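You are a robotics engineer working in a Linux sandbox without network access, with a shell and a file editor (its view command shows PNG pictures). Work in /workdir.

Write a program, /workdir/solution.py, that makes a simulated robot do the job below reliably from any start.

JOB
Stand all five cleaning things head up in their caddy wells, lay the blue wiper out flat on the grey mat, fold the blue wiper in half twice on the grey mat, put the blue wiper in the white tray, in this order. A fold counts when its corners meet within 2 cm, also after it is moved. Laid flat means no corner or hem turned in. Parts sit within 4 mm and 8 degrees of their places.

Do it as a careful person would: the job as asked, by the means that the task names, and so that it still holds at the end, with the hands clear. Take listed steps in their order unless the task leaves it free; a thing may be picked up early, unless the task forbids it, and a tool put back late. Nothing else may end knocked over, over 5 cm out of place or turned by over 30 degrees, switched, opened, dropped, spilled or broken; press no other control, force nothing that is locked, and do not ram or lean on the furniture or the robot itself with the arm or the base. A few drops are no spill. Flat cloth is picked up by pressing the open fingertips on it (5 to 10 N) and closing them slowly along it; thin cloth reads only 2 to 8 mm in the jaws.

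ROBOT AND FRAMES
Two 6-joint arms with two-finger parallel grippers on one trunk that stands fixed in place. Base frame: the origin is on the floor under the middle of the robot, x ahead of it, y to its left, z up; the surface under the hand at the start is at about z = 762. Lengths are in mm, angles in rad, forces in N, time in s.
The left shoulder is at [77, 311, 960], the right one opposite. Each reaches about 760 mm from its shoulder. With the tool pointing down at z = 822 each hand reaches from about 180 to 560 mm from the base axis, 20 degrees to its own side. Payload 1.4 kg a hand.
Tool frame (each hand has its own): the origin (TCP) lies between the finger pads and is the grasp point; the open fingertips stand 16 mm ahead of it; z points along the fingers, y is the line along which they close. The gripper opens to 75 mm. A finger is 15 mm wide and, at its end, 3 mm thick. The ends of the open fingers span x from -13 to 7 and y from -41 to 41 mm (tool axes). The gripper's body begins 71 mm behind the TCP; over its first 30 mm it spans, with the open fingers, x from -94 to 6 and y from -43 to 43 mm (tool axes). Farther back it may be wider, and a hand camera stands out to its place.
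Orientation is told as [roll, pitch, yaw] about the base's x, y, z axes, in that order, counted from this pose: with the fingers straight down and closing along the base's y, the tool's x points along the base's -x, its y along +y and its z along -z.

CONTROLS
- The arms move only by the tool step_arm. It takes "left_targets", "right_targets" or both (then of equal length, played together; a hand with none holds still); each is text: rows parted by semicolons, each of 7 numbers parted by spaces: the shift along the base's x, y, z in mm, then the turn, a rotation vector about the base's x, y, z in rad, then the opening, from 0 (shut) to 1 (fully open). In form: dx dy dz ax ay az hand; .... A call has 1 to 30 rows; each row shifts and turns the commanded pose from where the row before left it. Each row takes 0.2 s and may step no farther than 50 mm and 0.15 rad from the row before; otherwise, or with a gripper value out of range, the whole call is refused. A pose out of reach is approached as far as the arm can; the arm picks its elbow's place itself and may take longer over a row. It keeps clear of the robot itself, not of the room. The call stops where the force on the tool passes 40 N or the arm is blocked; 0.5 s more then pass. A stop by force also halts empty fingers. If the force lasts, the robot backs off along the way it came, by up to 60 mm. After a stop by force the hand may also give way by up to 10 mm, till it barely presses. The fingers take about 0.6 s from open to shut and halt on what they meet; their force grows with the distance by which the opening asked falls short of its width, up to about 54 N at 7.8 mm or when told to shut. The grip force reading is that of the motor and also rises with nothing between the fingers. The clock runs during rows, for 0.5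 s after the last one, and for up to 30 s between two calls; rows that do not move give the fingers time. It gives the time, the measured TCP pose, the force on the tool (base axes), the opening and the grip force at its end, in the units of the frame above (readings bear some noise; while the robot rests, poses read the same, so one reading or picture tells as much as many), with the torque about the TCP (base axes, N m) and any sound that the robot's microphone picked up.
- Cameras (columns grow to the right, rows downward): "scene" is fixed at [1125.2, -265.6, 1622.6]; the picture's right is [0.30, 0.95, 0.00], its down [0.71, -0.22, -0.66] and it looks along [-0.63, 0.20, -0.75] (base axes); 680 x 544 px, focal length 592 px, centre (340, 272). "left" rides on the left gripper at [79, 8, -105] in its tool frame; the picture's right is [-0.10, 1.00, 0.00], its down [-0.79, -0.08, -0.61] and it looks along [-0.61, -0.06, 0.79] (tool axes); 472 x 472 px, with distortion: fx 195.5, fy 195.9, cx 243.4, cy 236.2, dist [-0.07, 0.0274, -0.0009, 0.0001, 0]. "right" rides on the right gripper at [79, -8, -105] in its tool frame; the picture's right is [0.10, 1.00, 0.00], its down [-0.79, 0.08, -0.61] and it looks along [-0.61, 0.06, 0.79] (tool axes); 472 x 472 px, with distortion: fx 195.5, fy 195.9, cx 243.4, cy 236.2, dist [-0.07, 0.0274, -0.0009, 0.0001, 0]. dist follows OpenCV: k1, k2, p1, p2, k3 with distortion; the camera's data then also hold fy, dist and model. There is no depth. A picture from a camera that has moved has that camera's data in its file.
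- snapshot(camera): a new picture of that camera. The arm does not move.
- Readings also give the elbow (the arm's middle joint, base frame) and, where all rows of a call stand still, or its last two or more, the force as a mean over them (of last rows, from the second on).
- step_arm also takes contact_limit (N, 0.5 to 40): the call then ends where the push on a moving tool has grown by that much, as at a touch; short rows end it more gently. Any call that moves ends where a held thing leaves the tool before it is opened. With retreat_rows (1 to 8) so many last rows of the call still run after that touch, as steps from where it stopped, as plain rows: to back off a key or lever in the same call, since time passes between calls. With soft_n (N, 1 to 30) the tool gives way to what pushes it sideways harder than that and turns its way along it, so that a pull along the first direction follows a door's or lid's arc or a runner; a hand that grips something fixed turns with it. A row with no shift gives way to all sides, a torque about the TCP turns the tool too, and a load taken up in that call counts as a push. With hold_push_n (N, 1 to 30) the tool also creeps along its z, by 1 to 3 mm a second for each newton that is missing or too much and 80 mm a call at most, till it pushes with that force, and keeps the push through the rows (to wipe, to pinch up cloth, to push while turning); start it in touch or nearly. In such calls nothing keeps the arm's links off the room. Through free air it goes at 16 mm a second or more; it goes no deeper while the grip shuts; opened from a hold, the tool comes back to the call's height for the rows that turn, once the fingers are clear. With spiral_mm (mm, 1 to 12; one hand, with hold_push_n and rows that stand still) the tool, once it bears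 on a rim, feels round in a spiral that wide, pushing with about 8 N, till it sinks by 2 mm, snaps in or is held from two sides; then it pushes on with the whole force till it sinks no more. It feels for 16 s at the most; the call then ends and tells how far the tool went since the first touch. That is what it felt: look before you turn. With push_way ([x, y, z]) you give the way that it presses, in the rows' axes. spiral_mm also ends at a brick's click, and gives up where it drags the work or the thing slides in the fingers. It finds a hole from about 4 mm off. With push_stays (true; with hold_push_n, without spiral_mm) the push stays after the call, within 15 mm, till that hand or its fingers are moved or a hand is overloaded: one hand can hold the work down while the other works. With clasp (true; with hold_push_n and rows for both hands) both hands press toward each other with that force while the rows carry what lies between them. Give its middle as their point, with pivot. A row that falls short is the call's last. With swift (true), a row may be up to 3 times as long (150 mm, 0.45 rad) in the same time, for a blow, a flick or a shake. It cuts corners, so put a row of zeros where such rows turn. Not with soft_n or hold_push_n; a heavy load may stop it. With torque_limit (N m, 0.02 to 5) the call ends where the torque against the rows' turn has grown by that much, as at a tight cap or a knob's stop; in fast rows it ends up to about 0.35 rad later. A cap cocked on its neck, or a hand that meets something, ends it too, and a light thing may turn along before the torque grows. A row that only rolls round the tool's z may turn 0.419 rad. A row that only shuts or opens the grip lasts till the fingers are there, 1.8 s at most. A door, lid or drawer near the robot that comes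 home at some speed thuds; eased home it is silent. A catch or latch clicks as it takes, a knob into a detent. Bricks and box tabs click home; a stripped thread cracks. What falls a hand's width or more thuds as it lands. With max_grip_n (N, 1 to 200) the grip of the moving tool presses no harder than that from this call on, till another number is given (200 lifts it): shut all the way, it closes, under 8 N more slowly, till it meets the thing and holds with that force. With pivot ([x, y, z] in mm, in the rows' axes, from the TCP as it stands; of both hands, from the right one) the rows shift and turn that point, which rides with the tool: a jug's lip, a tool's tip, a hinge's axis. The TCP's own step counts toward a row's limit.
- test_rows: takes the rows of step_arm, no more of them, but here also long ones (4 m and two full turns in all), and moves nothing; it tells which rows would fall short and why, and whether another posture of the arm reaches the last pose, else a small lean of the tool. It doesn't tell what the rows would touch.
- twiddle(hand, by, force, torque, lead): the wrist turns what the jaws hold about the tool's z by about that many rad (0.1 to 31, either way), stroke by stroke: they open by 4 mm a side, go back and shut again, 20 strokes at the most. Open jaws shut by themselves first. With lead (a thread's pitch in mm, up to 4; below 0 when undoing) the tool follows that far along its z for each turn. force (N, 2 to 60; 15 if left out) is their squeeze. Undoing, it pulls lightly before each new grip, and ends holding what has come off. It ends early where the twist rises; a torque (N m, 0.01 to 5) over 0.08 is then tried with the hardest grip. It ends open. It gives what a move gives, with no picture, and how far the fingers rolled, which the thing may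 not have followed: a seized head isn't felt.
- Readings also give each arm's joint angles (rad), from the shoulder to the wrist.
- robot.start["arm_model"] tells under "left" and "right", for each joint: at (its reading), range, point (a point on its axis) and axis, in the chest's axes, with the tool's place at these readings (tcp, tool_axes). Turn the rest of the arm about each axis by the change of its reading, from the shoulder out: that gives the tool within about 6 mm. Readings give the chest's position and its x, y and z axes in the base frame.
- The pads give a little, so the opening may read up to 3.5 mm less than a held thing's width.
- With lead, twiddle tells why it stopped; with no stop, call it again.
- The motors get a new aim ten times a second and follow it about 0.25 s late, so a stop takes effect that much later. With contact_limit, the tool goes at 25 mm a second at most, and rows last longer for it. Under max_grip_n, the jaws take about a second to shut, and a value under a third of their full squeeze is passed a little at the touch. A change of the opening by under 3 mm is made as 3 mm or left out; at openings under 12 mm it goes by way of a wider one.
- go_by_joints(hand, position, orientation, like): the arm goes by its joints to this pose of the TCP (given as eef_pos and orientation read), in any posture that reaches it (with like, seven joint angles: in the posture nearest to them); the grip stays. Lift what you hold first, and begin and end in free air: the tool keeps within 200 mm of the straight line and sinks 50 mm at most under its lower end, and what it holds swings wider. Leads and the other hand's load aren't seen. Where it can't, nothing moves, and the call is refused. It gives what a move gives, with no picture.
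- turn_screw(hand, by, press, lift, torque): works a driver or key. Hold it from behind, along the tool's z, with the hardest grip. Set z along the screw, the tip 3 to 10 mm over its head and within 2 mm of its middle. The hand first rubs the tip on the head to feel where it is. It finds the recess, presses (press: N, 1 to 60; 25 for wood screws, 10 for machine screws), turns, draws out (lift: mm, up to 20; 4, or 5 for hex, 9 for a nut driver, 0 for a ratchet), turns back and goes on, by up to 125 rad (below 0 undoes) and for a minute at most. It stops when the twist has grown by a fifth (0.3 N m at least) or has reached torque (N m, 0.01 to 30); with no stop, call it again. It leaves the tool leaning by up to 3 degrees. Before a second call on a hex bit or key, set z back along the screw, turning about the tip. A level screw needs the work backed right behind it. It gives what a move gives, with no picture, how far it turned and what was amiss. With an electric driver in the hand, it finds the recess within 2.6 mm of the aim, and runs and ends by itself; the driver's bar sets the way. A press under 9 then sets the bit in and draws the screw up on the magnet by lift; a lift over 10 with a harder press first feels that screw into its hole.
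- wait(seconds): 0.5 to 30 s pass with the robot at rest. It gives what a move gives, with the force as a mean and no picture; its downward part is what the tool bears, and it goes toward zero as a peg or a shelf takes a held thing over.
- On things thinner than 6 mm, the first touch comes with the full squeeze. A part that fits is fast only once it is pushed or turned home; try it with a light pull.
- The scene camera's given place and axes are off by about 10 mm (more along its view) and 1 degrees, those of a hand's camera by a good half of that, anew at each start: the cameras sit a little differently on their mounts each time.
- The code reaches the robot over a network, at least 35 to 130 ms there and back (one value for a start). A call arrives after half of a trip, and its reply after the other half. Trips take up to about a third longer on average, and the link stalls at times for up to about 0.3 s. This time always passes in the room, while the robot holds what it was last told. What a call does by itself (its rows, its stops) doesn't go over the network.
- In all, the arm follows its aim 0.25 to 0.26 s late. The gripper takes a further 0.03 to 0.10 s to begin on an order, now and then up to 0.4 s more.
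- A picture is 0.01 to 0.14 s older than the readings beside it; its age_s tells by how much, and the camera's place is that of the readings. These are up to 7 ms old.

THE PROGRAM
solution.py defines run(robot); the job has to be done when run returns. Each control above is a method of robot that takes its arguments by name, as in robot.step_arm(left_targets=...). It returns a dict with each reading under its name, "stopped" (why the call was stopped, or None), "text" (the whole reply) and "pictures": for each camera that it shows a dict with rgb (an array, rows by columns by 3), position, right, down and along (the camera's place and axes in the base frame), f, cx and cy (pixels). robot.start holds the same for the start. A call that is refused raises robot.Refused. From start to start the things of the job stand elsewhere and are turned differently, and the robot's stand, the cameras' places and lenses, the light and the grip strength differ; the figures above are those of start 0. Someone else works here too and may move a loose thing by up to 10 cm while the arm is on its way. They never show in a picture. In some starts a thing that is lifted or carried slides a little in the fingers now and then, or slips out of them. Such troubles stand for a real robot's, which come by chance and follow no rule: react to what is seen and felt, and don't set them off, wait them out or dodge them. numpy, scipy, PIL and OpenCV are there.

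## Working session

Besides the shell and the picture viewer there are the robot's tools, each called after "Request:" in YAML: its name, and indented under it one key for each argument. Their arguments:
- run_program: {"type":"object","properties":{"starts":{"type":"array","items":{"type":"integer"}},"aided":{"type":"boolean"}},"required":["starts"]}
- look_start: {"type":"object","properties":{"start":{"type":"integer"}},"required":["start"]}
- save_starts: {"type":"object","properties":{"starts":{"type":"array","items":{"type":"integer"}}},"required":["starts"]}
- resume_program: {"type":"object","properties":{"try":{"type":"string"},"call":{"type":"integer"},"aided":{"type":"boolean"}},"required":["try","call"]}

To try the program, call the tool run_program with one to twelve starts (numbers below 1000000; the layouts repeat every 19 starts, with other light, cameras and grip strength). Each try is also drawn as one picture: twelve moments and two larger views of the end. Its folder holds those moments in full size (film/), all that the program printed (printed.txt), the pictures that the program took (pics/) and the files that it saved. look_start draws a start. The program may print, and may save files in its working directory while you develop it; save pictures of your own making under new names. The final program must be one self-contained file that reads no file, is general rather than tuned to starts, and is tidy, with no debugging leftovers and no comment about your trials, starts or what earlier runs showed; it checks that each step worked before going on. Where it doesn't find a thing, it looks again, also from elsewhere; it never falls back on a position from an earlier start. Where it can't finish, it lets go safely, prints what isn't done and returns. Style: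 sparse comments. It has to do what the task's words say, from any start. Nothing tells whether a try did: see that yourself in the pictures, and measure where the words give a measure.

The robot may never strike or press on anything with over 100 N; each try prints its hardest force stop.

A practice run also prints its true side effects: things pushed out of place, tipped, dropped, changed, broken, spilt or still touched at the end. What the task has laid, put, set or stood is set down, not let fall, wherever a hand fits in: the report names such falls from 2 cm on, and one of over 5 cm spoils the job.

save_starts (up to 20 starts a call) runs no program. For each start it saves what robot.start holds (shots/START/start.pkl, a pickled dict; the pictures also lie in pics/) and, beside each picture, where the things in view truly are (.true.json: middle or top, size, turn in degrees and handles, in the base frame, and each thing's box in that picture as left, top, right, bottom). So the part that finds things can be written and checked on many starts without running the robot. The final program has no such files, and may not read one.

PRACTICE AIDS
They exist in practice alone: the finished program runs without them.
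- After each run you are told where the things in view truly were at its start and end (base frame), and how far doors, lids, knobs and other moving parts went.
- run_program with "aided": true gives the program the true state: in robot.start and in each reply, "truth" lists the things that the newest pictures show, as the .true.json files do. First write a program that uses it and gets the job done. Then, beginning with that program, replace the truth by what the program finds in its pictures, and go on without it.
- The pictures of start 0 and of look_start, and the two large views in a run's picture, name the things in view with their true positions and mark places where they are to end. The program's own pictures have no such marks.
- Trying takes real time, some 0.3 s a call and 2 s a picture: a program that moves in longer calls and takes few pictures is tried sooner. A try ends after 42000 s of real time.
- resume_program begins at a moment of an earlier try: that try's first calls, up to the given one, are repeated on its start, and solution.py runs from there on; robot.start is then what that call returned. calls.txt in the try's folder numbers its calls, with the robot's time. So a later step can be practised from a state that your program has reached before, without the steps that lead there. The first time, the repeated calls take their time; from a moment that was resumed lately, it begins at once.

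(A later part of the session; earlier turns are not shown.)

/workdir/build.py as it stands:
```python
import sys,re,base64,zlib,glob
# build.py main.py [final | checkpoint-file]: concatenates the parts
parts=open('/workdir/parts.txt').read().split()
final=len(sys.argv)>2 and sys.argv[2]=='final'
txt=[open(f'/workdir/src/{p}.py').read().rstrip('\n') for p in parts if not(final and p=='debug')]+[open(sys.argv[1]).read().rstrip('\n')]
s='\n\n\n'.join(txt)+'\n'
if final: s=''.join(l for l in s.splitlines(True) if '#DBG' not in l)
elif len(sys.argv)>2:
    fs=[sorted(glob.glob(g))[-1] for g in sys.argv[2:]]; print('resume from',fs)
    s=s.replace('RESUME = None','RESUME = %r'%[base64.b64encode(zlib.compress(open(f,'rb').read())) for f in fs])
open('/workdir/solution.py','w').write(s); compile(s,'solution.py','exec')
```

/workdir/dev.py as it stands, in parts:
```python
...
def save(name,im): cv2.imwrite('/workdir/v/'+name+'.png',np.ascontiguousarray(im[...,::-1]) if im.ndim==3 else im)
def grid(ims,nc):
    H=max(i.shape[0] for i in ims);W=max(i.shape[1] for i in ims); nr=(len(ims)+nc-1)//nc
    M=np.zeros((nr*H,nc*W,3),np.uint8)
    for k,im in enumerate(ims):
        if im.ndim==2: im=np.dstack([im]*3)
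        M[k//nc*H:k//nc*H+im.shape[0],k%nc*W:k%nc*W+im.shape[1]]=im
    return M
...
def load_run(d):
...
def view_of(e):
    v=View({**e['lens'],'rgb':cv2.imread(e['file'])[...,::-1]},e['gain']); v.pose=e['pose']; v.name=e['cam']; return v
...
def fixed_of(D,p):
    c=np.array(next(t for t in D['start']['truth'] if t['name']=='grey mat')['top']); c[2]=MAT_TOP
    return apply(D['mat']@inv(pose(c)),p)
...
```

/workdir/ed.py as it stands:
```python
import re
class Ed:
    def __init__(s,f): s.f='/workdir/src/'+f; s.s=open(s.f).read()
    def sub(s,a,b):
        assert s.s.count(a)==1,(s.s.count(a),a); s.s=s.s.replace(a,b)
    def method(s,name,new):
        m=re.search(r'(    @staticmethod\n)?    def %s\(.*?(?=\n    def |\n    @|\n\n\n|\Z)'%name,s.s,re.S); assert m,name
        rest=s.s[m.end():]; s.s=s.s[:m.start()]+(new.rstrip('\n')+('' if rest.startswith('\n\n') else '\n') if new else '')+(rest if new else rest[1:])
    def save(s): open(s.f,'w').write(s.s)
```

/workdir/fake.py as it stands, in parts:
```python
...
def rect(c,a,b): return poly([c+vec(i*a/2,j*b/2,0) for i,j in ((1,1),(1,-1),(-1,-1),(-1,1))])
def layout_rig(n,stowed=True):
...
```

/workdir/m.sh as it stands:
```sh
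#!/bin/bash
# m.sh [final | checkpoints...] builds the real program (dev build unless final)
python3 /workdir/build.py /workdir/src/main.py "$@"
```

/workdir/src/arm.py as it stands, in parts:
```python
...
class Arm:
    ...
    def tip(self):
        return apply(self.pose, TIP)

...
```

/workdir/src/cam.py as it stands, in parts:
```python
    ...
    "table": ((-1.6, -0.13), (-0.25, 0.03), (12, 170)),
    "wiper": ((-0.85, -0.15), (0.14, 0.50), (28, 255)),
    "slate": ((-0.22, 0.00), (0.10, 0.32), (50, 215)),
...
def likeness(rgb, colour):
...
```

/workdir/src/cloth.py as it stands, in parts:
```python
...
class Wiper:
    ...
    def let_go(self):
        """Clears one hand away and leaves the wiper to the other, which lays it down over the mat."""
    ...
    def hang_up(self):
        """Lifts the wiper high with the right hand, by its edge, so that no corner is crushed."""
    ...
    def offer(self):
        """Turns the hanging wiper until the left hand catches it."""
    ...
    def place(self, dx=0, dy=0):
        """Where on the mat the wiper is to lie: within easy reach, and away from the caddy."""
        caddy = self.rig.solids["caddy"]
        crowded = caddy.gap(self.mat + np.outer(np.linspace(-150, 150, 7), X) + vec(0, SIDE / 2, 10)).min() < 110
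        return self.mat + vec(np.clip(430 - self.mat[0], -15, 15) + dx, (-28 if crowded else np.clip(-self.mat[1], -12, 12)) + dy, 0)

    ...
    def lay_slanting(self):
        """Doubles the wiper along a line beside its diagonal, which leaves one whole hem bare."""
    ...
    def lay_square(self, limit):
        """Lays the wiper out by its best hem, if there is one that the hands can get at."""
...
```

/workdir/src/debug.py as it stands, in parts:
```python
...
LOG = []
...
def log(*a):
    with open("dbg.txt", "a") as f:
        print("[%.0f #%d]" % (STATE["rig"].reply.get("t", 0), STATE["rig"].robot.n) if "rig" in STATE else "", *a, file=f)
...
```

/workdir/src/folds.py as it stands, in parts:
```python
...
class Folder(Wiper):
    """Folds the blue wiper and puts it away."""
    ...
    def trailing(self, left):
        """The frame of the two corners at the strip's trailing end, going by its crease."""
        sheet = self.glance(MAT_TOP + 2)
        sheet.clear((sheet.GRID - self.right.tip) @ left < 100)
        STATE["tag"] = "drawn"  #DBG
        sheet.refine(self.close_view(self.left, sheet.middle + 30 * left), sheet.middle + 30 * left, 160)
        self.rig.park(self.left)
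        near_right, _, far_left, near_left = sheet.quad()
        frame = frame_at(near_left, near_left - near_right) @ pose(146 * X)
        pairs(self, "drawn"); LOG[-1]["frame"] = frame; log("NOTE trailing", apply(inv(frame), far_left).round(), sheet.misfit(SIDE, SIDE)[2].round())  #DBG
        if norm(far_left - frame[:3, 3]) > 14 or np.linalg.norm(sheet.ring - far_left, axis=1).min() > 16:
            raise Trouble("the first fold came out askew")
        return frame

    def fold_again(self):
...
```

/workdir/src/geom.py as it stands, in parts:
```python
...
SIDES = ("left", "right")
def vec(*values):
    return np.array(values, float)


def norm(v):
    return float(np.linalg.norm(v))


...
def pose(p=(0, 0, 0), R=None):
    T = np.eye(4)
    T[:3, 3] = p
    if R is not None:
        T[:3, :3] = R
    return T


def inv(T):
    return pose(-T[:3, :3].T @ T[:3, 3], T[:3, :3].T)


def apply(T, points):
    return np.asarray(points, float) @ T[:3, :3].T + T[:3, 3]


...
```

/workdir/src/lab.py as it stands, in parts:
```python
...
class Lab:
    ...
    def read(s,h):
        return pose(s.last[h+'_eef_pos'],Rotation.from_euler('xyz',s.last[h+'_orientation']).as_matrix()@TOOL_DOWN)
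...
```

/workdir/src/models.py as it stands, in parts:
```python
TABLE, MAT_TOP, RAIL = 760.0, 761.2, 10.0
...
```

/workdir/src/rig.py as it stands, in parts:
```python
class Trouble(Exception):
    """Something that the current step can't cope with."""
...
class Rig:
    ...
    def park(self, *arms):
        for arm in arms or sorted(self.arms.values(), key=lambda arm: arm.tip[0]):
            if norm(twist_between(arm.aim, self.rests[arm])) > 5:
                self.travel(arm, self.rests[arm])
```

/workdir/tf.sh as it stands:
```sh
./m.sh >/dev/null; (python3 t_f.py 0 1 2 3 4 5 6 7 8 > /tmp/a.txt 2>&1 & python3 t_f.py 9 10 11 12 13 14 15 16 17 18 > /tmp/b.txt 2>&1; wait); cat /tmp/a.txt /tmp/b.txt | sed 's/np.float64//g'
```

```bash
cd /workdir && cat > /tmp/e.py <<'E'
from ed import Ed
e=Ed('cam.py')
e.sub('"wiper": ((-0.85, -0.15), (0.14, 0.50), (28, 255))','"wiper": ((-0.85, -0.15), (0.14, 0.50), (28, 400))')
e.method('map','''    def unclipped(self):
        """The picture with overexposed blue restored, going by how far red falls short of green."""
        red, green, blue = np.moveaxis(self.image, -1, 0)
        guess = green * np.minimum(((green + 6) / (red + 6)) ** 0.8, 1.3)
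        return np.dstack([red, green, np.where(self.raw[..., 2] > 247, np.maximum(blue, guess), blue)])

    def map(self, colour):
        if colour not in self.maps:
            self.maps[colour] = likeness(self.unclipped() if colour == "wiper" else self.image, colour).astype(np.float32)
        return self.maps[colour]
''')
e.save()
E
PYTHONPATH=. python3 /tmp/e.py; sed -n 40,60p dev.py; cat > t_24.py <<'E'
exec(open('dev.py').read())
D=load_run('runs/135_start156'); ims=[]
for e in D['log']:
    if e.get('cam') in SIDES and e['tag'] in('packet','drawn','examine') and e['n']>295:
        v=view_of(e); ims.append([cv2.resize(i,(260,260)) for i in (v.raw,np.dstack([np.uint8(255*likeness(v.image,'wiper'))]*3),np.dstack([np.uint8(255*v.map('wiper'))]*3))])
ims=ims[:6]
save('a',grid([i[k] for k in range(3) for i in ims],len(ims)))
for d in sorted(glob.glob('runs/135_*')+glob.glob('runs/127_*')+glob.glob('runs/122_*')+glob.glob('runs/121_*')):
    out={}
    for e in load_run(d)['log']:
        if e.get('tag') in('examine','survey') and e['cam'] not in out:
            v=view_of(e); m=v.map('wiper')>.5; out[e['cam']]=np.percentile(v.raw[m],85,axis=0).astype(int).tolist()
    if max(max(x) for x in out.values())>235: print(d,out)
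E
python3 t_24.py
```

```text
    for e in D['log']:
        cnt[e['cam']]=cnt.get(e['cam'],0)+1
    if not files: return D
    idx={c:len(files[c])-cnt[c] for c in cnt}
    for e in D['log']:
        e['file']=files[e['cam']][idx[e['cam']]]; idx[e['cam']]+=1
    return D
def view_of(e):
    v=View({**e['lens'],'rgb':cv2.imread(e['file'])[...,::-1]},e['gain']); v.pose=e['pose']; v.name=e['cam']; return v
def lines(im,px,col,s=1,closed=False,w=1):
    cv2.polylines(im,[np.round(((np.asarray(px)+.5)*s-.5)*16).astype(np.int32)],closed,col,w,cv2.LINE_AA,4)
def text(im,t,p=(3,14),col=(255,255,0),sc=0.45):
    cv2.putText(im,str(t),(int(p[0]),int(p[1])),cv2.FONT_HERSHEY_SIMPLEX,sc,col,1,cv2.LINE_AA)
def fixed_of(D,p):
    c=np.array(next(t for t in D['start']['truth'] if t['name']=='grey mat')['top']); c[2]=MAT_TOP
    return apply(D['mat']@inv(pose(c)),p)
def top_view(v,centre,half=240,cell=1.0,z=763):
    a=np.arange(half,-half,-cell); P=np.zeros((len(a),len(a),3)); P[...,0]=centre[0]+a[:,None]; P[...,1]=centre[1]+a[None,:]; P[...,2]=z
    return np.clip(v.sample(v.project(P)),0,255).astype(np.uint8), (lambda p:(np.array(centre[:2])+half-np.asarray(p)[...,:2])[...,::-1]/cell)
def cloth_sheet(d,tags=None,top=True,cell=1.3,cams=('scene',)):
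    D=load_run(d); ims=[]
```

View /workdir/v/a.png

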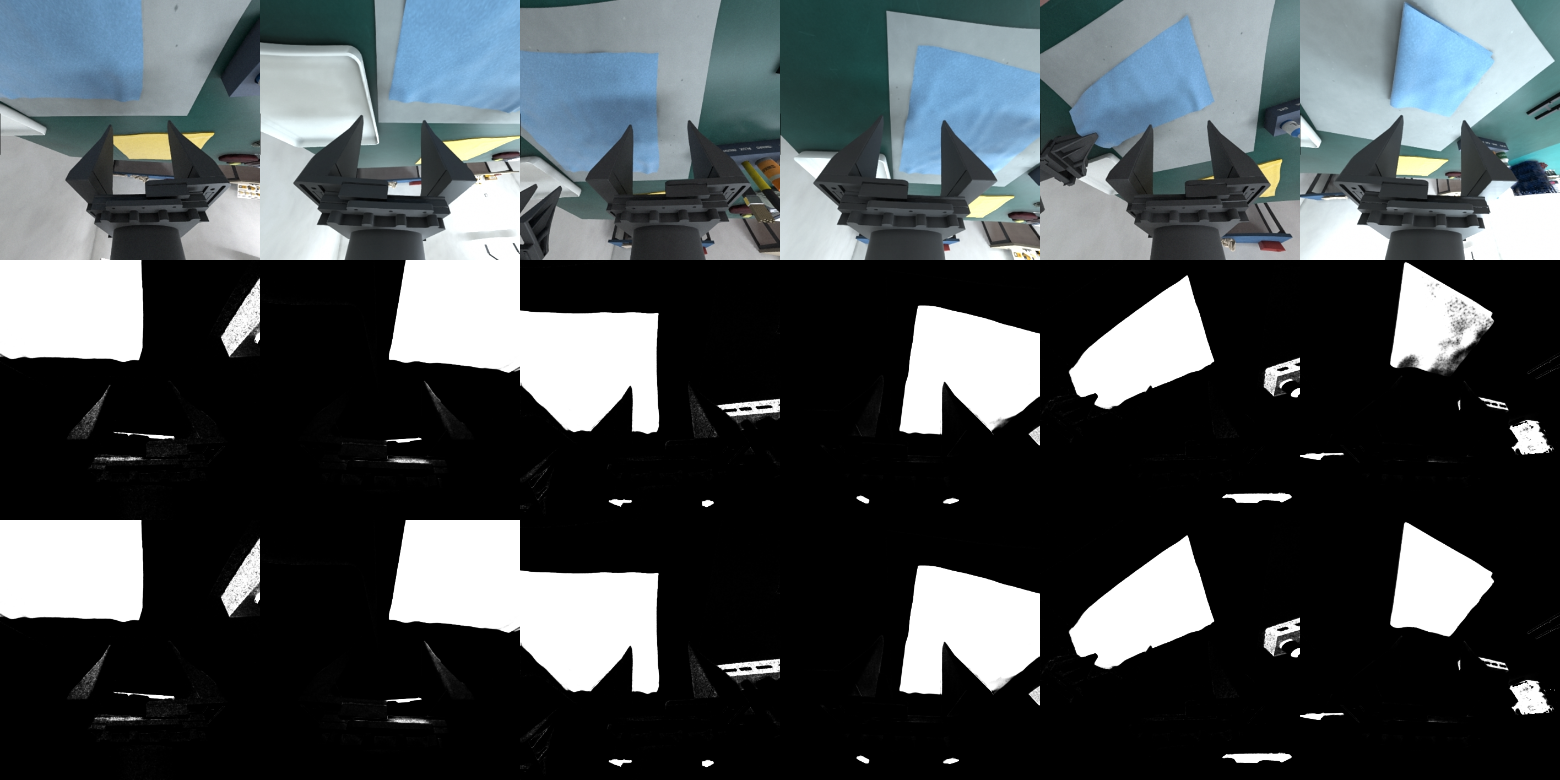

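```bash
cd /workdir; cat > t_24.py <<'E'
exec(open('dev.py').read())
R=[]
for d in sorted(glob.glob('runs/135_*')+glob.glob('runs/127_*')):
    for e in load_run(d)['log']:
        if e.get('cam') in SIDES and e.get('tag') in('examine','air','packet','drawn','hover'):
            raw=cv2.imread(e['file']); s=(raw[...,0]>240)&(raw[...,2]<.9*raw[...,1])
            if s.sum()>500:
                v=view_of(e); R.append((int((s&(v.map('wiper')<.5)).sum()),int((s&(likeness(v.image,'wiper')<.5)).sum()),int(s.sum()),d[5:],e['n'],e['tag']))
print(len(R)); print(sorted(R)[-6:]); print(sorted(R,key=lambda r:r[1])[-8:])
E
python3 t_24.py; ./tf.sh | cut -c1-150 | grep -v " ok "; ls runs/135_start162/cp_* runs/135_start153/cp_*stage1* runs/135_start163/cp_*stage1*; grep "PAIRS 1" runs/135_start162/dbg.txt | cut -c1-150
```

```text
24
[(171, 171, 681, '135_start156', 460, 'hover'), (196, 412, 1590, '135_start156', 303, 'examine'), (197, 203, 1074, '135_start156', 283, 'examine'), (270, 270, 1347, '135_start158', 535, 'hover'), (289, 289, 2573, '135_start156', 860, 'hover'), (799, 3221, 20246, '135_start156', 360, 'packet')]
[(129, 130, 526, '135_start156', 586, 'hover'), (168, 168, 548, '135_start156', 790, 'hover'), (171, 171, 681, '135_start156', 460, 'hover'), (197, 203, 1074, '135_start156', 283, 'examine'), (270, 270, 1347, '135_start158', 535, 'hover'), (289, 289, 2573, '135_start156', 860, 'hover'), (196, 412, 1590, '135_start156', 303, 'examine'), (799, 3221, 20246, '135_start156', 360, 'packet')]
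runs/135_start153/cp_0333_stage1.pkl
runs/135_start153/cp_0489_stage1.pkl
runs/135_start162/cp_0054_cal.pkl
runs/135_start162/cp_0063_found.pkl
runs/135_start162/cp_0086_stowed.pkl
runs/135_start162/cp_0109_stowed.pkl
runs/135_start162/cp_0132_stowed.pkl
runs/135_start162/cp_0155_stowed.pkl
runs/135_start162/cp_0178_stowed.pkl
runs/135_start162/cp_0187_found.pkl
runs/135_start162/cp_0187_stage0.pkl
runs/135_start162/cp_0189_spread.pkl
runs/135_start162/cp_0232_spread.pkl
runs/135_start162/cp_0260_spread.pkl
runs/135_start162/cp_0285_stage1.pkl
runs/135_start162/cp_0312_stage2.pkl
runs/135_start162/cp_0343_stage3.pkl
runs/135_start162/cp_0372_stage0.pkl
runs/135_start162/cp_0374_spread.pkl
runs/135_start162/cp_0416_spread.pkl
runs/135_start162/cp_0444_spread.pkl
runs/135_start162/cp_0488_spread.pkl
runs/135_start162/cp_0516_spread.pkl
runs/135_start162/cp_0524_stage1.pkl
runs/135_start162/cp_0551_stage2.pkl
runs/135_start162/cp_0581_stage3.pkl
runs/135_start163/cp_0500_stage1.pkl
runs/135_start163/cp_0664_stage1.pkl
[526 #312] PAIRS 1 [23. 17.] xy [23. 17.] rel [[0, 0, 2], [-17, -15, 3], [36, -272, 3], [30, -288, 2]]
[942 #551] PAIRS 1 [3. 5.] xy [3. 5.] rel [[0, 0, 2], [27, -287, 3], [32, -284, 3], [1, 3, 3]]
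```

```bash
cd /workdir && sed -i 's/^CAP, CYCLE = .*/CAP, CYCLE = 100, 0/' src/debug.py && ./m.sh runs/135_start162/cp_0285_stage1.pkl
```

```text
resume from ['runs/135_start162/cp_0285_stage1.pkl']
```

Request:
resume_program:
  try: "135_start162"
  call: 285
  aided: true

```text
start 162: the program ran to its end; ended at 636 s after 86 calls; force stops 0; side effects: none; picture: runs/137_start162/film.png
truly, at the start (base frame, mm): cleaning caddy middle [661.0, 266.0, 779.0], turned 94.0 degrees; alcohol dispenser middle [456.0, 257.0, 806.0], turned -16.0 degrees; swab tube middle [484.0, 481.0, 803.0], turned 68.0 degrees; flux pen middle [294.0, 332.0, 777.0], turned 0.0 degrees; board brush middle [344.0, 331.0, 776.0], turned 5.0 degrees; cleaning gel bottle middle [520.0, 406.0, 804.0], turned 41.0 degrees; blue wiper middle [315.0, -344.0, 777.0], its own corners [[275.0, -294.0, 761.0], [264.0, -423.0, 761.0], [300.0, -407.0, 786.0], [389.0, -263.0, 761.0]], 28% lying open; grey mat top [455.0, 0.0, 762.0], turned -90.0 degrees; wiper tray top [613.0, -331.0, 764.0], turned -87.0 degrees; white tray middle [613.0, -331.0, 772.0], turned -87.0 degrees
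truly, at the end (base frame, mm): cleaning caddy middle [656.0, 267.0, 779.0], turned 91.0 degrees; alcohol dispenser middle [657.0, 192.0, 814.0], turned 17.0 degrees; swab tube middle [656.0, 243.0, 811.0], turned 23.0 degrees; flux pen middle [655.0, 282.0, 827.0], turned -46.0 degrees; board brush middle [655.0, 315.0, 831.0], turned 91.0 degrees; cleaning gel bottle middle [655.0, 354.0, 810.0], turned 55.0 degrees; blue wiper middle [611.0, -325.0, 767.0], its own corners [[685.0, -260.0, 765.0], [676.0, -254.0, 766.0], [692.0, -265.0, 765.0], [690.0, -264.0, 766.0]], 27% lying open; grey mat top [455.0, 0.0, 762.0], turned -90.0 degrees; wiper tray top [613.0, -331.0, 764.0], turned -87.0 degrees; white tray middle [613.0, -331.0, 772.0], turned -87.0 degrees
The job is done.
```

```bash
cd /workdir; grep "PAIRS\|NOTE" runs/137_start162/dbg.txt | cut -c1-170; W=420 python3 cv.py 4 380 137_162:285-315/lifted,hang,down,half
```

```text
[510 #305] NOTE brush 0 [242.  24. 132.] -0.0
[531 #315] PAIRS 1 [12.  9.] xy [12.  9.] rel [[0, 0, 2], [-12, 3, 3], [36, -282, 3], [31, -290, 2]]
[531 #315] NOTE misfit 5 8 [1. 2. 5. 2.] True [ 381. -108.  794.] 0.09
[550 #322] NOTE under [-1.  -3.8 -0. ] [-1.6 -0.6  0.8]
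[556 #326] NOTE pushed True -0.2
[559 #329] NOTE clamp 2.0
[559 #329] NOTE course 1.15 back 0 x -60 26
[566 #334] PAIRS drawn [12.  8.] xy [12.  8.] rel [[0, 0, 2], [-12, 3, 3], [29, -285, 10], [25, -292, 8]]
[566 #334] NOTE trailing [-8.  4.  0.] [3. 7. 4. 2.]
[579 #339] NOTE arc [-61.1 -30.4  20.6]
[593 #346] PAIRS 2 [13.  8.  6. 21. 18.  4.] xy [13.  8.  5. 21. 18.  3.] rel [[0, 0, 2], [-12, 4, 3], [8, -2, 2], [5, -2, 4]]
[593 #346] NOTE misfit 7 3 [ 3.  5.  2. 13.] True
[593 #346] NOTE shadows 0.006 0.05
[593 #346] NOTE quad [[-146, -141], [8, -143], [-7, 0], [-150, 12]]
[608 #353] NOTE under [ 0.  -5.8  1.8] [-0.5 -2.7  3. ]
[611 #357] NOTE clamp 2.7
[622 #362] NOTE over rim [ 1. 48. 41.] [-82.8  16.6] [ 88.  146.1] -1 -26 1.0 1.0
[636 #371] PAIRS 2 [11.  9.  6. 19. 17.  2.] xy [11.  9.  6. 19. 17.  2.] rel [[0, 0, 4], [-9, 6, 5], [7, -5, 4], [5, -4, 5]]
[636 #371] NOTE misfit 10 2 [2. 1. 6. 5.] False
[636 #371] NOTE shadows 0.008 0.06
[636 #371] NOTE in tray [-69.7 -80.7] [93.6 89.6]
[636 #371] NOTE DONE
[636 #371] NOTE END 0
```

View /workdir/v/a.png

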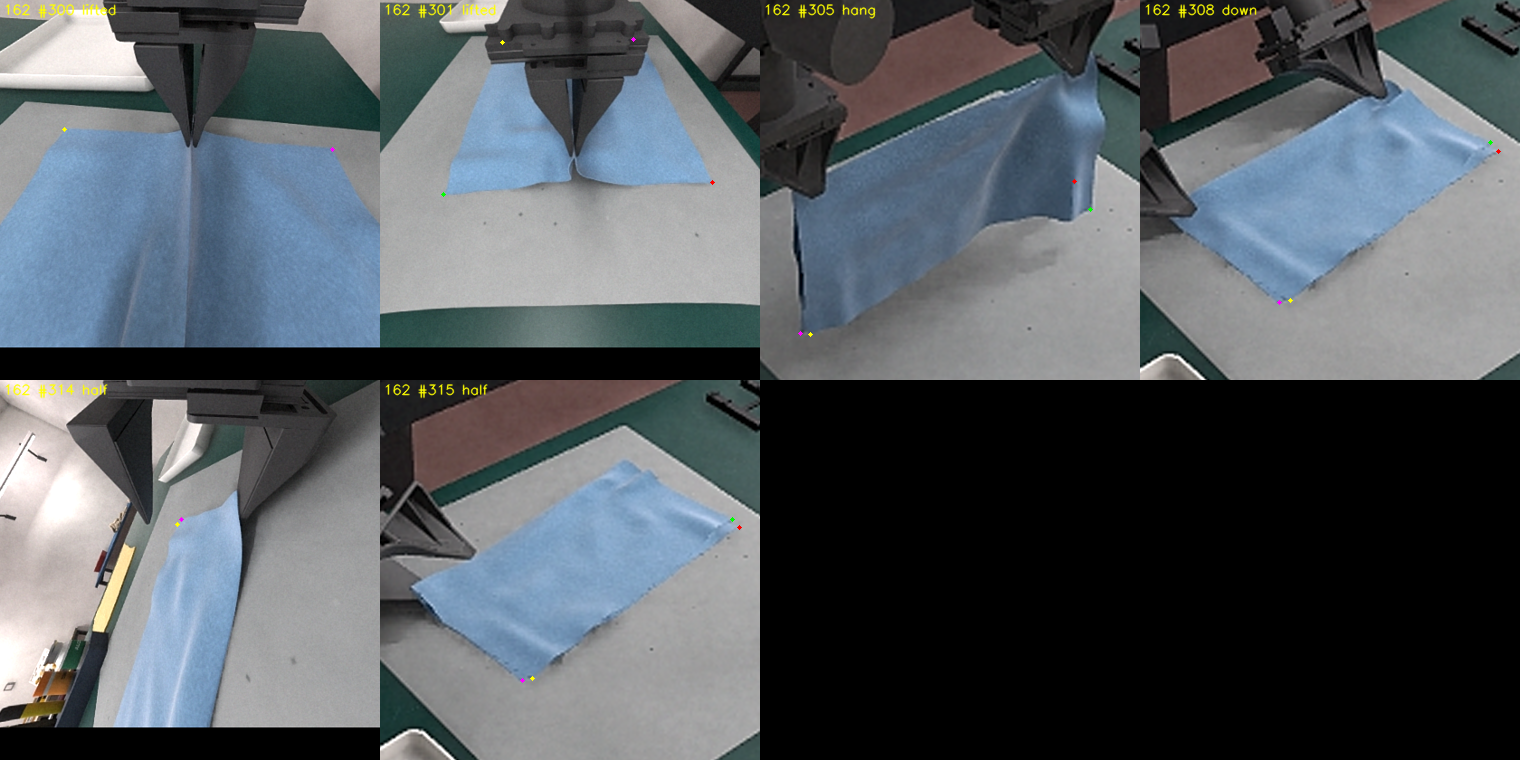

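```bash
cd /workdir; cat > t_25.py <<'E'
# left pair, visible corner and landed right pair in the trailing frame
exec(open('dev.py').read())
import re
for d in sorted(sum([glob.glob('runs/%s_*'%r) for r in sys.argv[1:]],[])):
    D=pickle.load(open(d+'/log.pkl','rb')); L=D['log']; txt=open(d+'/dbg.txt').read()
    own=lambda e:next((fixed_of(D,np.array(t['own_corners'])) for t in e['truth'] or [] if t['name']=='blue wiper'),None)
    for k,e in enumerate(L):
        if 'frame' in e and e['tag']=='drawn':
            m=re.search(r'#(%d|%d|%d)\] NOTE trailing \[(.*?)\]'%(e['n'],e['n']+1,e['n']+2),txt); c=own(e)
            p=next((x for x in L[k:k+5] if x['tag']=='packet'),None)
            if not m or c is None or p is None or own(p) is None: continue
            F=inv(e['frame']); c=apply(F,c); o=np.argsort(-c[:,1]); c2=apply(F,own(p)); I=lambda a:np.round(a).astype(int).tolist()
            print(d[14:],e['n'],'vis',I(np.array(m[2].split(),float)[:2]),'L',I(c[o[:2],:2]),'L2',I(c2[o[:2],:2].mean(0)),'R',I(c2[o[2:],:2]),'max',round(np.linalg.norm(c2[:,None]-c2,axis=2).max()))
E
python3 t_25.py 122 127 135 137
```

```text
100 458 vis [1, -4] L [[2, -4], [-30, -31]] L2 [-15, -10] R [[-5, 10], [-4, 1]] max 42
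100 685 vis [2, 3] L [[-3, 3], [0, -3]] L2 [-3, -1] R [[4, -1], [2, 4]] max 8
111 338 vis [0, -3] L [[0, -2], [-1, -7]] L2 [0, -3] R [[3, -1], [2, -6]] max 7
111 505 vis [2, -2] L [[3, -4], [-2, -7]] L2 [1, -3] R [[1, -1], [-2, -5]] max 8
114 361 vis [2, -3] L [[1, -1], [1, -6]] L2 [0, 0] R [[10, 6], [7, 9]] max 12
114 525 vis [1, -7] L [[4, -7], [-4, -8]] L2 [-2, -4] R [[46, -43], [41, -46]] max 63
114 701 vis [2, -5] L [[-4, -5], [-2, -5]] L2 [-4, -3] R [[44, -107], [42, -98]] max 115
115 455 vis [2, 0] L [[5, 1], [4, -3]] L2 [5, -1] R [[2, 2], [-2, -1]] max 14
116 360 vis [2, -11] L [[-1, -10], [3, -16]] L2 [-2, -5] R [[1, -8], [5, -3]] max 10
116 606 vis [1, -8] L [[-2, -5], [3, -12]] L2 [-1, -4] R [[0, -3], [4, 2]] max 9
118 373 vis [1, -3] L [[1, -3], [2, -3]] L2 [2, -5] R [[-1, 5], [-3, 3]] max 12
123 313 vis [2, -4] L [[-1, -3], [0, -4]] L2 [-1, -5] R [[-22, -32], [-3, 20]] max 56
123 456 vis [1, -3] L [[-1, -3], [-1, -4]] L2 [-2, -4] R [[-7, -6], [-1, 1]] max 23
125 445 vis [1, -3] L [[2, -2], [2, -3]] L2 [2, -8] R [[1, 3], [1, 8]] max 16
125 622 vis [2, -3] L [[-5, 1], [-3, -5]] L2 [-4, -5] R [[0, -1], [1, -3]] max 8
127 399 vis [-1, -1] L [[-1, 1], [-3, -3]] L2 [-2, -2] R [[-6, 2], [-6, 1]] max 7
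127 644 vis [0, 0] L [[0, 0], [-18, -15]] L2 [-9, -10] R [[-10, 7], [-8, 15]] max 34
127 810 vis [3, 0] L [[2, -1], [-3, -5]] L2 [-1, -5] R [[-7, 7], [-7, 11]] max 21
129 355 vis [2, -6] L [[1, -4], [0, -7]] L2 [1, -7] R [[-2, -3], [3, 0]] max 7
129 518 vis [2, -3] L [[0, -2], [-1, -5]] L2 [-1, -5] R [[8, -2], [5, -5]] max 10
129 695 vis [-2, 4] L [[-31, 10], [0, -1]] L2 [-13, 4] R [[6, -11], [0, -4]] max 41
131 306 vis [2, -2] L [[0, -2], [2, -3]] L2 [0, -1] R [[1, -4], [3, 0]] max 5
131 576 vis [3, -3] L [[3, -3], [-13, -19]] L2 [-2, 2] R [[5, 10], [3, 3]] max 24
131 747 vis [2, 0] L [[1, 1], [-17, -16]] L2 [-9, -5] R [[5, 0], [7, -2]] max 28
133 555 vis [3, -6] L [[3, -6], [4, -11]] L2 [2, -3] R [[-1, -28], [7, 13]] max 42
136 318 vis [1, -6] L [[0, -4], [2, -5]] L2 [0, -6] R [[-13, 5], [-7, 6]] max 18
139 344 vis [-2, 3] L [[-22, 4], [0, 0]] L2 [-11, 1] R [[-3, -9], [6, -5]] max 29
140 348 vis [-1, -2] L [[0, -2], [0, -2]] L2 [0, -4] R [[-5, -1], [0, 2]] max 11
141 972 vis [3, -4] L [[1, -5], [5, -12]] L2 [2, -7] R [[-8, 1], [4, 18]] max 28
142 330 vis [-1, 4] L [[-6, 3], [0, -2]] L2 [-3, -1] R [[0, 0], [0, 3]] max 9
143 357 vis [4, -3] L [[1, -1], [1, -6]] L2 [1, -4] R [[0, -3], [-3, -5]] max 7
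145 523 vis [-1, -1] L [[2, -1], [0, -4]] L2 [1, -4] R [[5, -7], [5, -8]] max 8
147 313 vis [1, -3] L [[1, -2], [0, -4]] L2 [-5, 1] R [[32, -33], [36, -30]] max 53
147 450 vis [0, -2] L [[0, -4], [-2, -8]] L2 [-1, -7] R [[3, 4], [6, 9]] max 21
149 824 vis [1, -4] L [[-2, -3], [-1, -5]] L2 [-1, -2] R [[-5, -9], [-2, -8]] max 9
151 785 vis [-1, 0] L [[1, 0], [-1, -5]] L2 [0, 0] R [[-18, -17], [-2, 3]] max 31
153 377 vis [1, -4] L [[2, -4], [0, -5]] L2 [0, -3] R [[-9, -16], [0, 18]] max 39
153 531 vis [-1, 1] L [[0, 0], [1, -6]] L2 [0, -2] R [[1, 1], [2, 2]] max 9
154 431 vis [0, 1] L [[-1, 1], [1, -5]] L2 [0, 0] R [[1, -5], [0, 7]] max 12
155 390 vis [1, -1] L [[0, 1], [0, -2]] L2 [-2, 0] R [[11, -18], [18, -15]] max 25
156 348 vis [0, -1] L [[-1, 1], [1, -6]] L2 [-1, -4] R [[5, -1], [5, 1]] max 9
157 489 vis [-5, 6] L [[-21, 5], [-1, 3]] L2 [-11, 10] R [[6, 0], [6, -1]] max 31
157 1303 vis [-4, 9] L [[-8, 8], [-2, -3]] L2 [-6, 4] R [[1, -6], [0, -5]] max 21
158 651 vis [1, 2] L [[-1, 3], [0, -3]] L2 [-1, -1] R [[0, -1], [6, 7]] max 15
158 1062 vis [2, -6] L [[-1, -6], [2, -6]] L2 [1, -8] R [[-3, 2], [0, 0]] max 12
159 306 vis [1, -5] L [[-2, -4], [-1, -4]] L2 [-1, -4] R [[0, 2], [-1, -1]] max 6
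160 325 vis [0, -2] L [[2, 0], [4, -5]] L2 [2, -4] R [[-4, -1], [-1, 4]] max 10
161 315 vis [1, -5] L [[1, -3], [1, -5]] L2 [0, -4] R [[7, 6], [9, 9]] max 16
162 330 vis [-2, -7] L [[1, -5], [-18, -18]] L2 [-10, 3] R [[2, -5], [0, -5]] max 29
162 569 vis [0, -5] L [[1, -4], [-1, -7]] L2 [0, -4] R [[-2, 4], [1, 4]] max 11
163 545 vis [2, -8] L [[1, -11], [-6, -32]] L2 [0, -10] R [[-1, -1], [1, -5]] max 27
163 709 vis [1, 1] L [[3, 2], [1, -4]] L2 [3, 1] R [[2, 1], [3, 0]] max 8
162 333 vis [-8, 4] L [[-16, 6], [-4, 2]] L2 [-10, 5] R [[4, 0], [1, 0]] max 21
```

```bash
cd /workdir && cat > /tmp/e.py <<'E'
from ed import Ed
e=Ed('folds.py')
e.sub('''        if norm(far_left - frame[:3, 3]) > 14 or np.linalg.norm(sheet.ring - far_left, axis=1).min() > 16:
            raise Trouble("the first fold came out askew")
        return frame
''','''        seen = apply(inv(frame), far_left)
        if norm(seen) > 14 or np.linalg.norm(sheet.ring - far_left, axis=1).min() > 16:
            raise Trouble("the first fold came out askew")
        # Where even the outer corner falls short, the other one falls shorter.
        return frame @ pose(np.clip(seen * (2, 0.7, 0), (-9, 0, 0), (0, 5, 0)))
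''')
e.save()
E
PYTHONPATH=. python3 /tmp/e.py; ./tf.sh | cut -c1-150 | grep -v " ok "; sed -i 's/^CAP, CYCLE = .*/CAP, CYCLE = 1500, 1100/' src/debug.py; cat t_h.py | head -30
```

```text
exec(open('fake.py').read())
import time
msgs=[]
def log(*a): msgs.append(' '.join(map(str,a)))
LOG.append({})
def pairs(*a): pass
def trace(*a): pass
def own_corners(rig): return np.zeros((4,3))
for n in map(int,sys.argv[1:]):
  res=[]
  for hang,way in ((190,1.0),(230,0.6),(260,1.7),(330,1.2)):
    rig=layout_rig(n); w=Folder(rig); rig.park(); msgs.clear(); R,L=rig.right,rig.left
    play=rig.play; worst=[200,'']; st='up'
    def pl(paths,*a,**k):
        c=rig.clearance({a:np.array(p) for a,p in paths.items()}).min() if len({len(p) for p in paths.values()})==1 else 200
        if c<worst[0]: worst[:]=round(c),st
        return play(paths,*a,**k)
    rig.play=pl
    w.lowest=lambda views,guess: next(iter(w.holds)).tip-H*Z+vec(10,10,0)
    w.section=lambda views,point,ways: (point,80,np.sign(ways[-1])*way)
    try:
        w.sheet=rect(w.place(),294,294); H=hang
        w.hang_up(); st='offer1'; w.offer(R)
        st='over1'; w.hand_over(R); H=hang+60
        st='offer2'; w.offer(L)
        st='over2'; w.hand_over(L); H=340
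        st='offer3'; w.offer(R)
        st='abreast'; yaws={R:-1.2,L:-np.pi/2}
        w.carry(w.abreast(yaws, [vec(440, w.mat[1] / 2 - 20, MAT_TOP + 290)], norm(L.tip-R.tip) - 20))
        res.append('ok %s t%.0f'%(worst,rig.robot.t))
```

```bash
cd /workdir && cat > t_h.py <<'E'
# offline: hang, catch, slanting lay, let_go, hem lay
exec(open('fake.py').read())
def log(*a): pass
LOG.append({})
def pairs(*a): pass
def trace(*a): pass
def own_corners(rig): return np.zeros((4,3))
for n in map(int,sys.argv[1:]):
  res=[]
  for H in (150,200,240,320,'left'):
    rig=layout_rig(n); w=Folder(rig); rig.park(); R,L=rig.right,rig.left; r=''
    w.lowest=lambda views,guess: R.tip-(300 if H=='left' else H)*Z+vec(10,10,0)
    w.section=lambda views,point: (point,80,-1.2)
    grip=rig.grip; drops=[]
    def g(o,*a,**k):
        if len(w.holds)==1 and max(o.values())>.3: drops.append(round(list(o)[0].tip[2]-MAT_TOP))
        return grip(o,*a,**k)
    rig.grip=g
    try:
        w.sheet=rect(w.place(),294,294)
        if H=='left': w.hang_up(); w.offer(); rig.grip({R:.5}); del w.holds[R]; raise Trouble('left')
        w.hang_up(); w.offer(); rig.robot.taut=H-10; w.hang_up=w.offer=lambda:0; w.lay_slanting(); r='ok'
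    except Trouble as t: r=str(t)[-22:]; w.let_go()
    res.append((H,r,drops))
  for way in (1,-1):
    rig=layout_rig(n); w=Folder(rig); rig.park(); w.sheet=rect(w.place(),294,294); w.way=-way; rig.robot.taut=215
    try: res.append(w.lay_square(9))
    except Trouble as t: res.append(str(t))
  print(n,*res)
E
(python3 t_h.py 0 1 2 3 4 5 6 7 8 > /tmp/a.txt 2>&1 & python3 t_h.py 9 10 11 12 13 14 15 16 17 18 > /tmp/b.txt 2>&1; wait); cat /tmp/a.txt /tmp/b.txt | sed "s/'lue wiper hangs folded', //g"
```

```text
0 (150, [12]) (200, [12]) (240, 'ay the blue wiper down', [12]) (320, 'ok', []) ('left', 'left', [12]) True True
1 (150, [12]) (200, [12]) (240, 'ay the blue wiper down', [12]) (320, 'ok', []) ('left', 'left', [12]) True True
2 (150, [12]) (200, [12]) (240, 'ay the blue wiper down', [12]) (320, 'ok', []) ('left', 'left', [12]) True True
3 (150, [12]) (200, [12]) (240, 'ay the blue wiper down', [12]) (320, 'ok', []) ('left', 'left', [12]) True True
4 (150, [12]) (200, [12]) (240, 'ay the blue wiper down', [12]) (320, 'ok', []) ('left', 'left', [12]) True True
5 (150, [12]) (200, [12]) (240, 'ay the blue wiper down', [12]) (320, 'ok', []) ('left', 'left', [12]) True True
6 (150, [12]) (200, [12]) (240, 'ay the blue wiper down', [12]) (320, 'ok', []) ('left', 'left', [12]) True True
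7 (150, [12]) (200, [12]) (240, 'ok', []) (320, 'ok', []) ('left', 'left', [12]) True True
8 (150, [12]) (200, [12]) (240, 'ay the blue wiper down', [12]) (320, 'ok', []) ('left', 'left', [12]) True True
9 (150, [12]) (200, [12]) (240, 'ok', []) (320, 'ok', []) ('left', 'left', [12]) True True
10 (150, [12]) (200, [12]) (240, 'ay the blue wiper down', [12]) (320, 'ok', []) ('left', 'left', [12]) True True
11 (150, [12]) (200, [12]) (240, 'ay the blue wiper down', [12]) (320, 'ok', []) ('left', 'left', [12]) True True
12 (150, [12]) (200, [12]) (240, 'ay the blue wiper down', [12]) (320, 'ok', []) ('left', 'left', [12]) True True
13 (150, [12]) (200, [12]) (240, 'ay the blue wiper down', [12]) (320, 'ok', []) ('left', 'left', [12]) True True
14 (150, [12]) (200, [12]) (240, 'ay the blue wiper down', [12]) (320, 'ok', []) ('left', 'left', [12]) True True
15 (150, [12]) (200, [12]) (240, 'ay the blue wiper down', [12]) (320, 'ok', []) ('left', 'left', [12]) True True
16 (150, [12]) (200, [12]) (240, 'ay the blue wiper down', [12]) (320, 'ok', []) ('left', 'left', [12]) True True
17 (150, [12]) (200, [12]) (240, 'ay the blue wiper down', [12]) (320, 'ok', []) ('left', 'left', [12]) True True
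18 (150, [12]) (200, [12]) (240, 'ay the blue wiper down', [12]) (320, 'ok', []) ('left', 'left', [12]) True True
```

```bash
cd /workdir && ./m.sh && cp -r src old/src_138; rm -rf runs/12[1-6]_*/pics runs/12[89]_*/pics runs/13[0-4]_*/pics; df -h . | tail -1
```

```text
/dev/vda        252G  4.8G   77G   6% /
```

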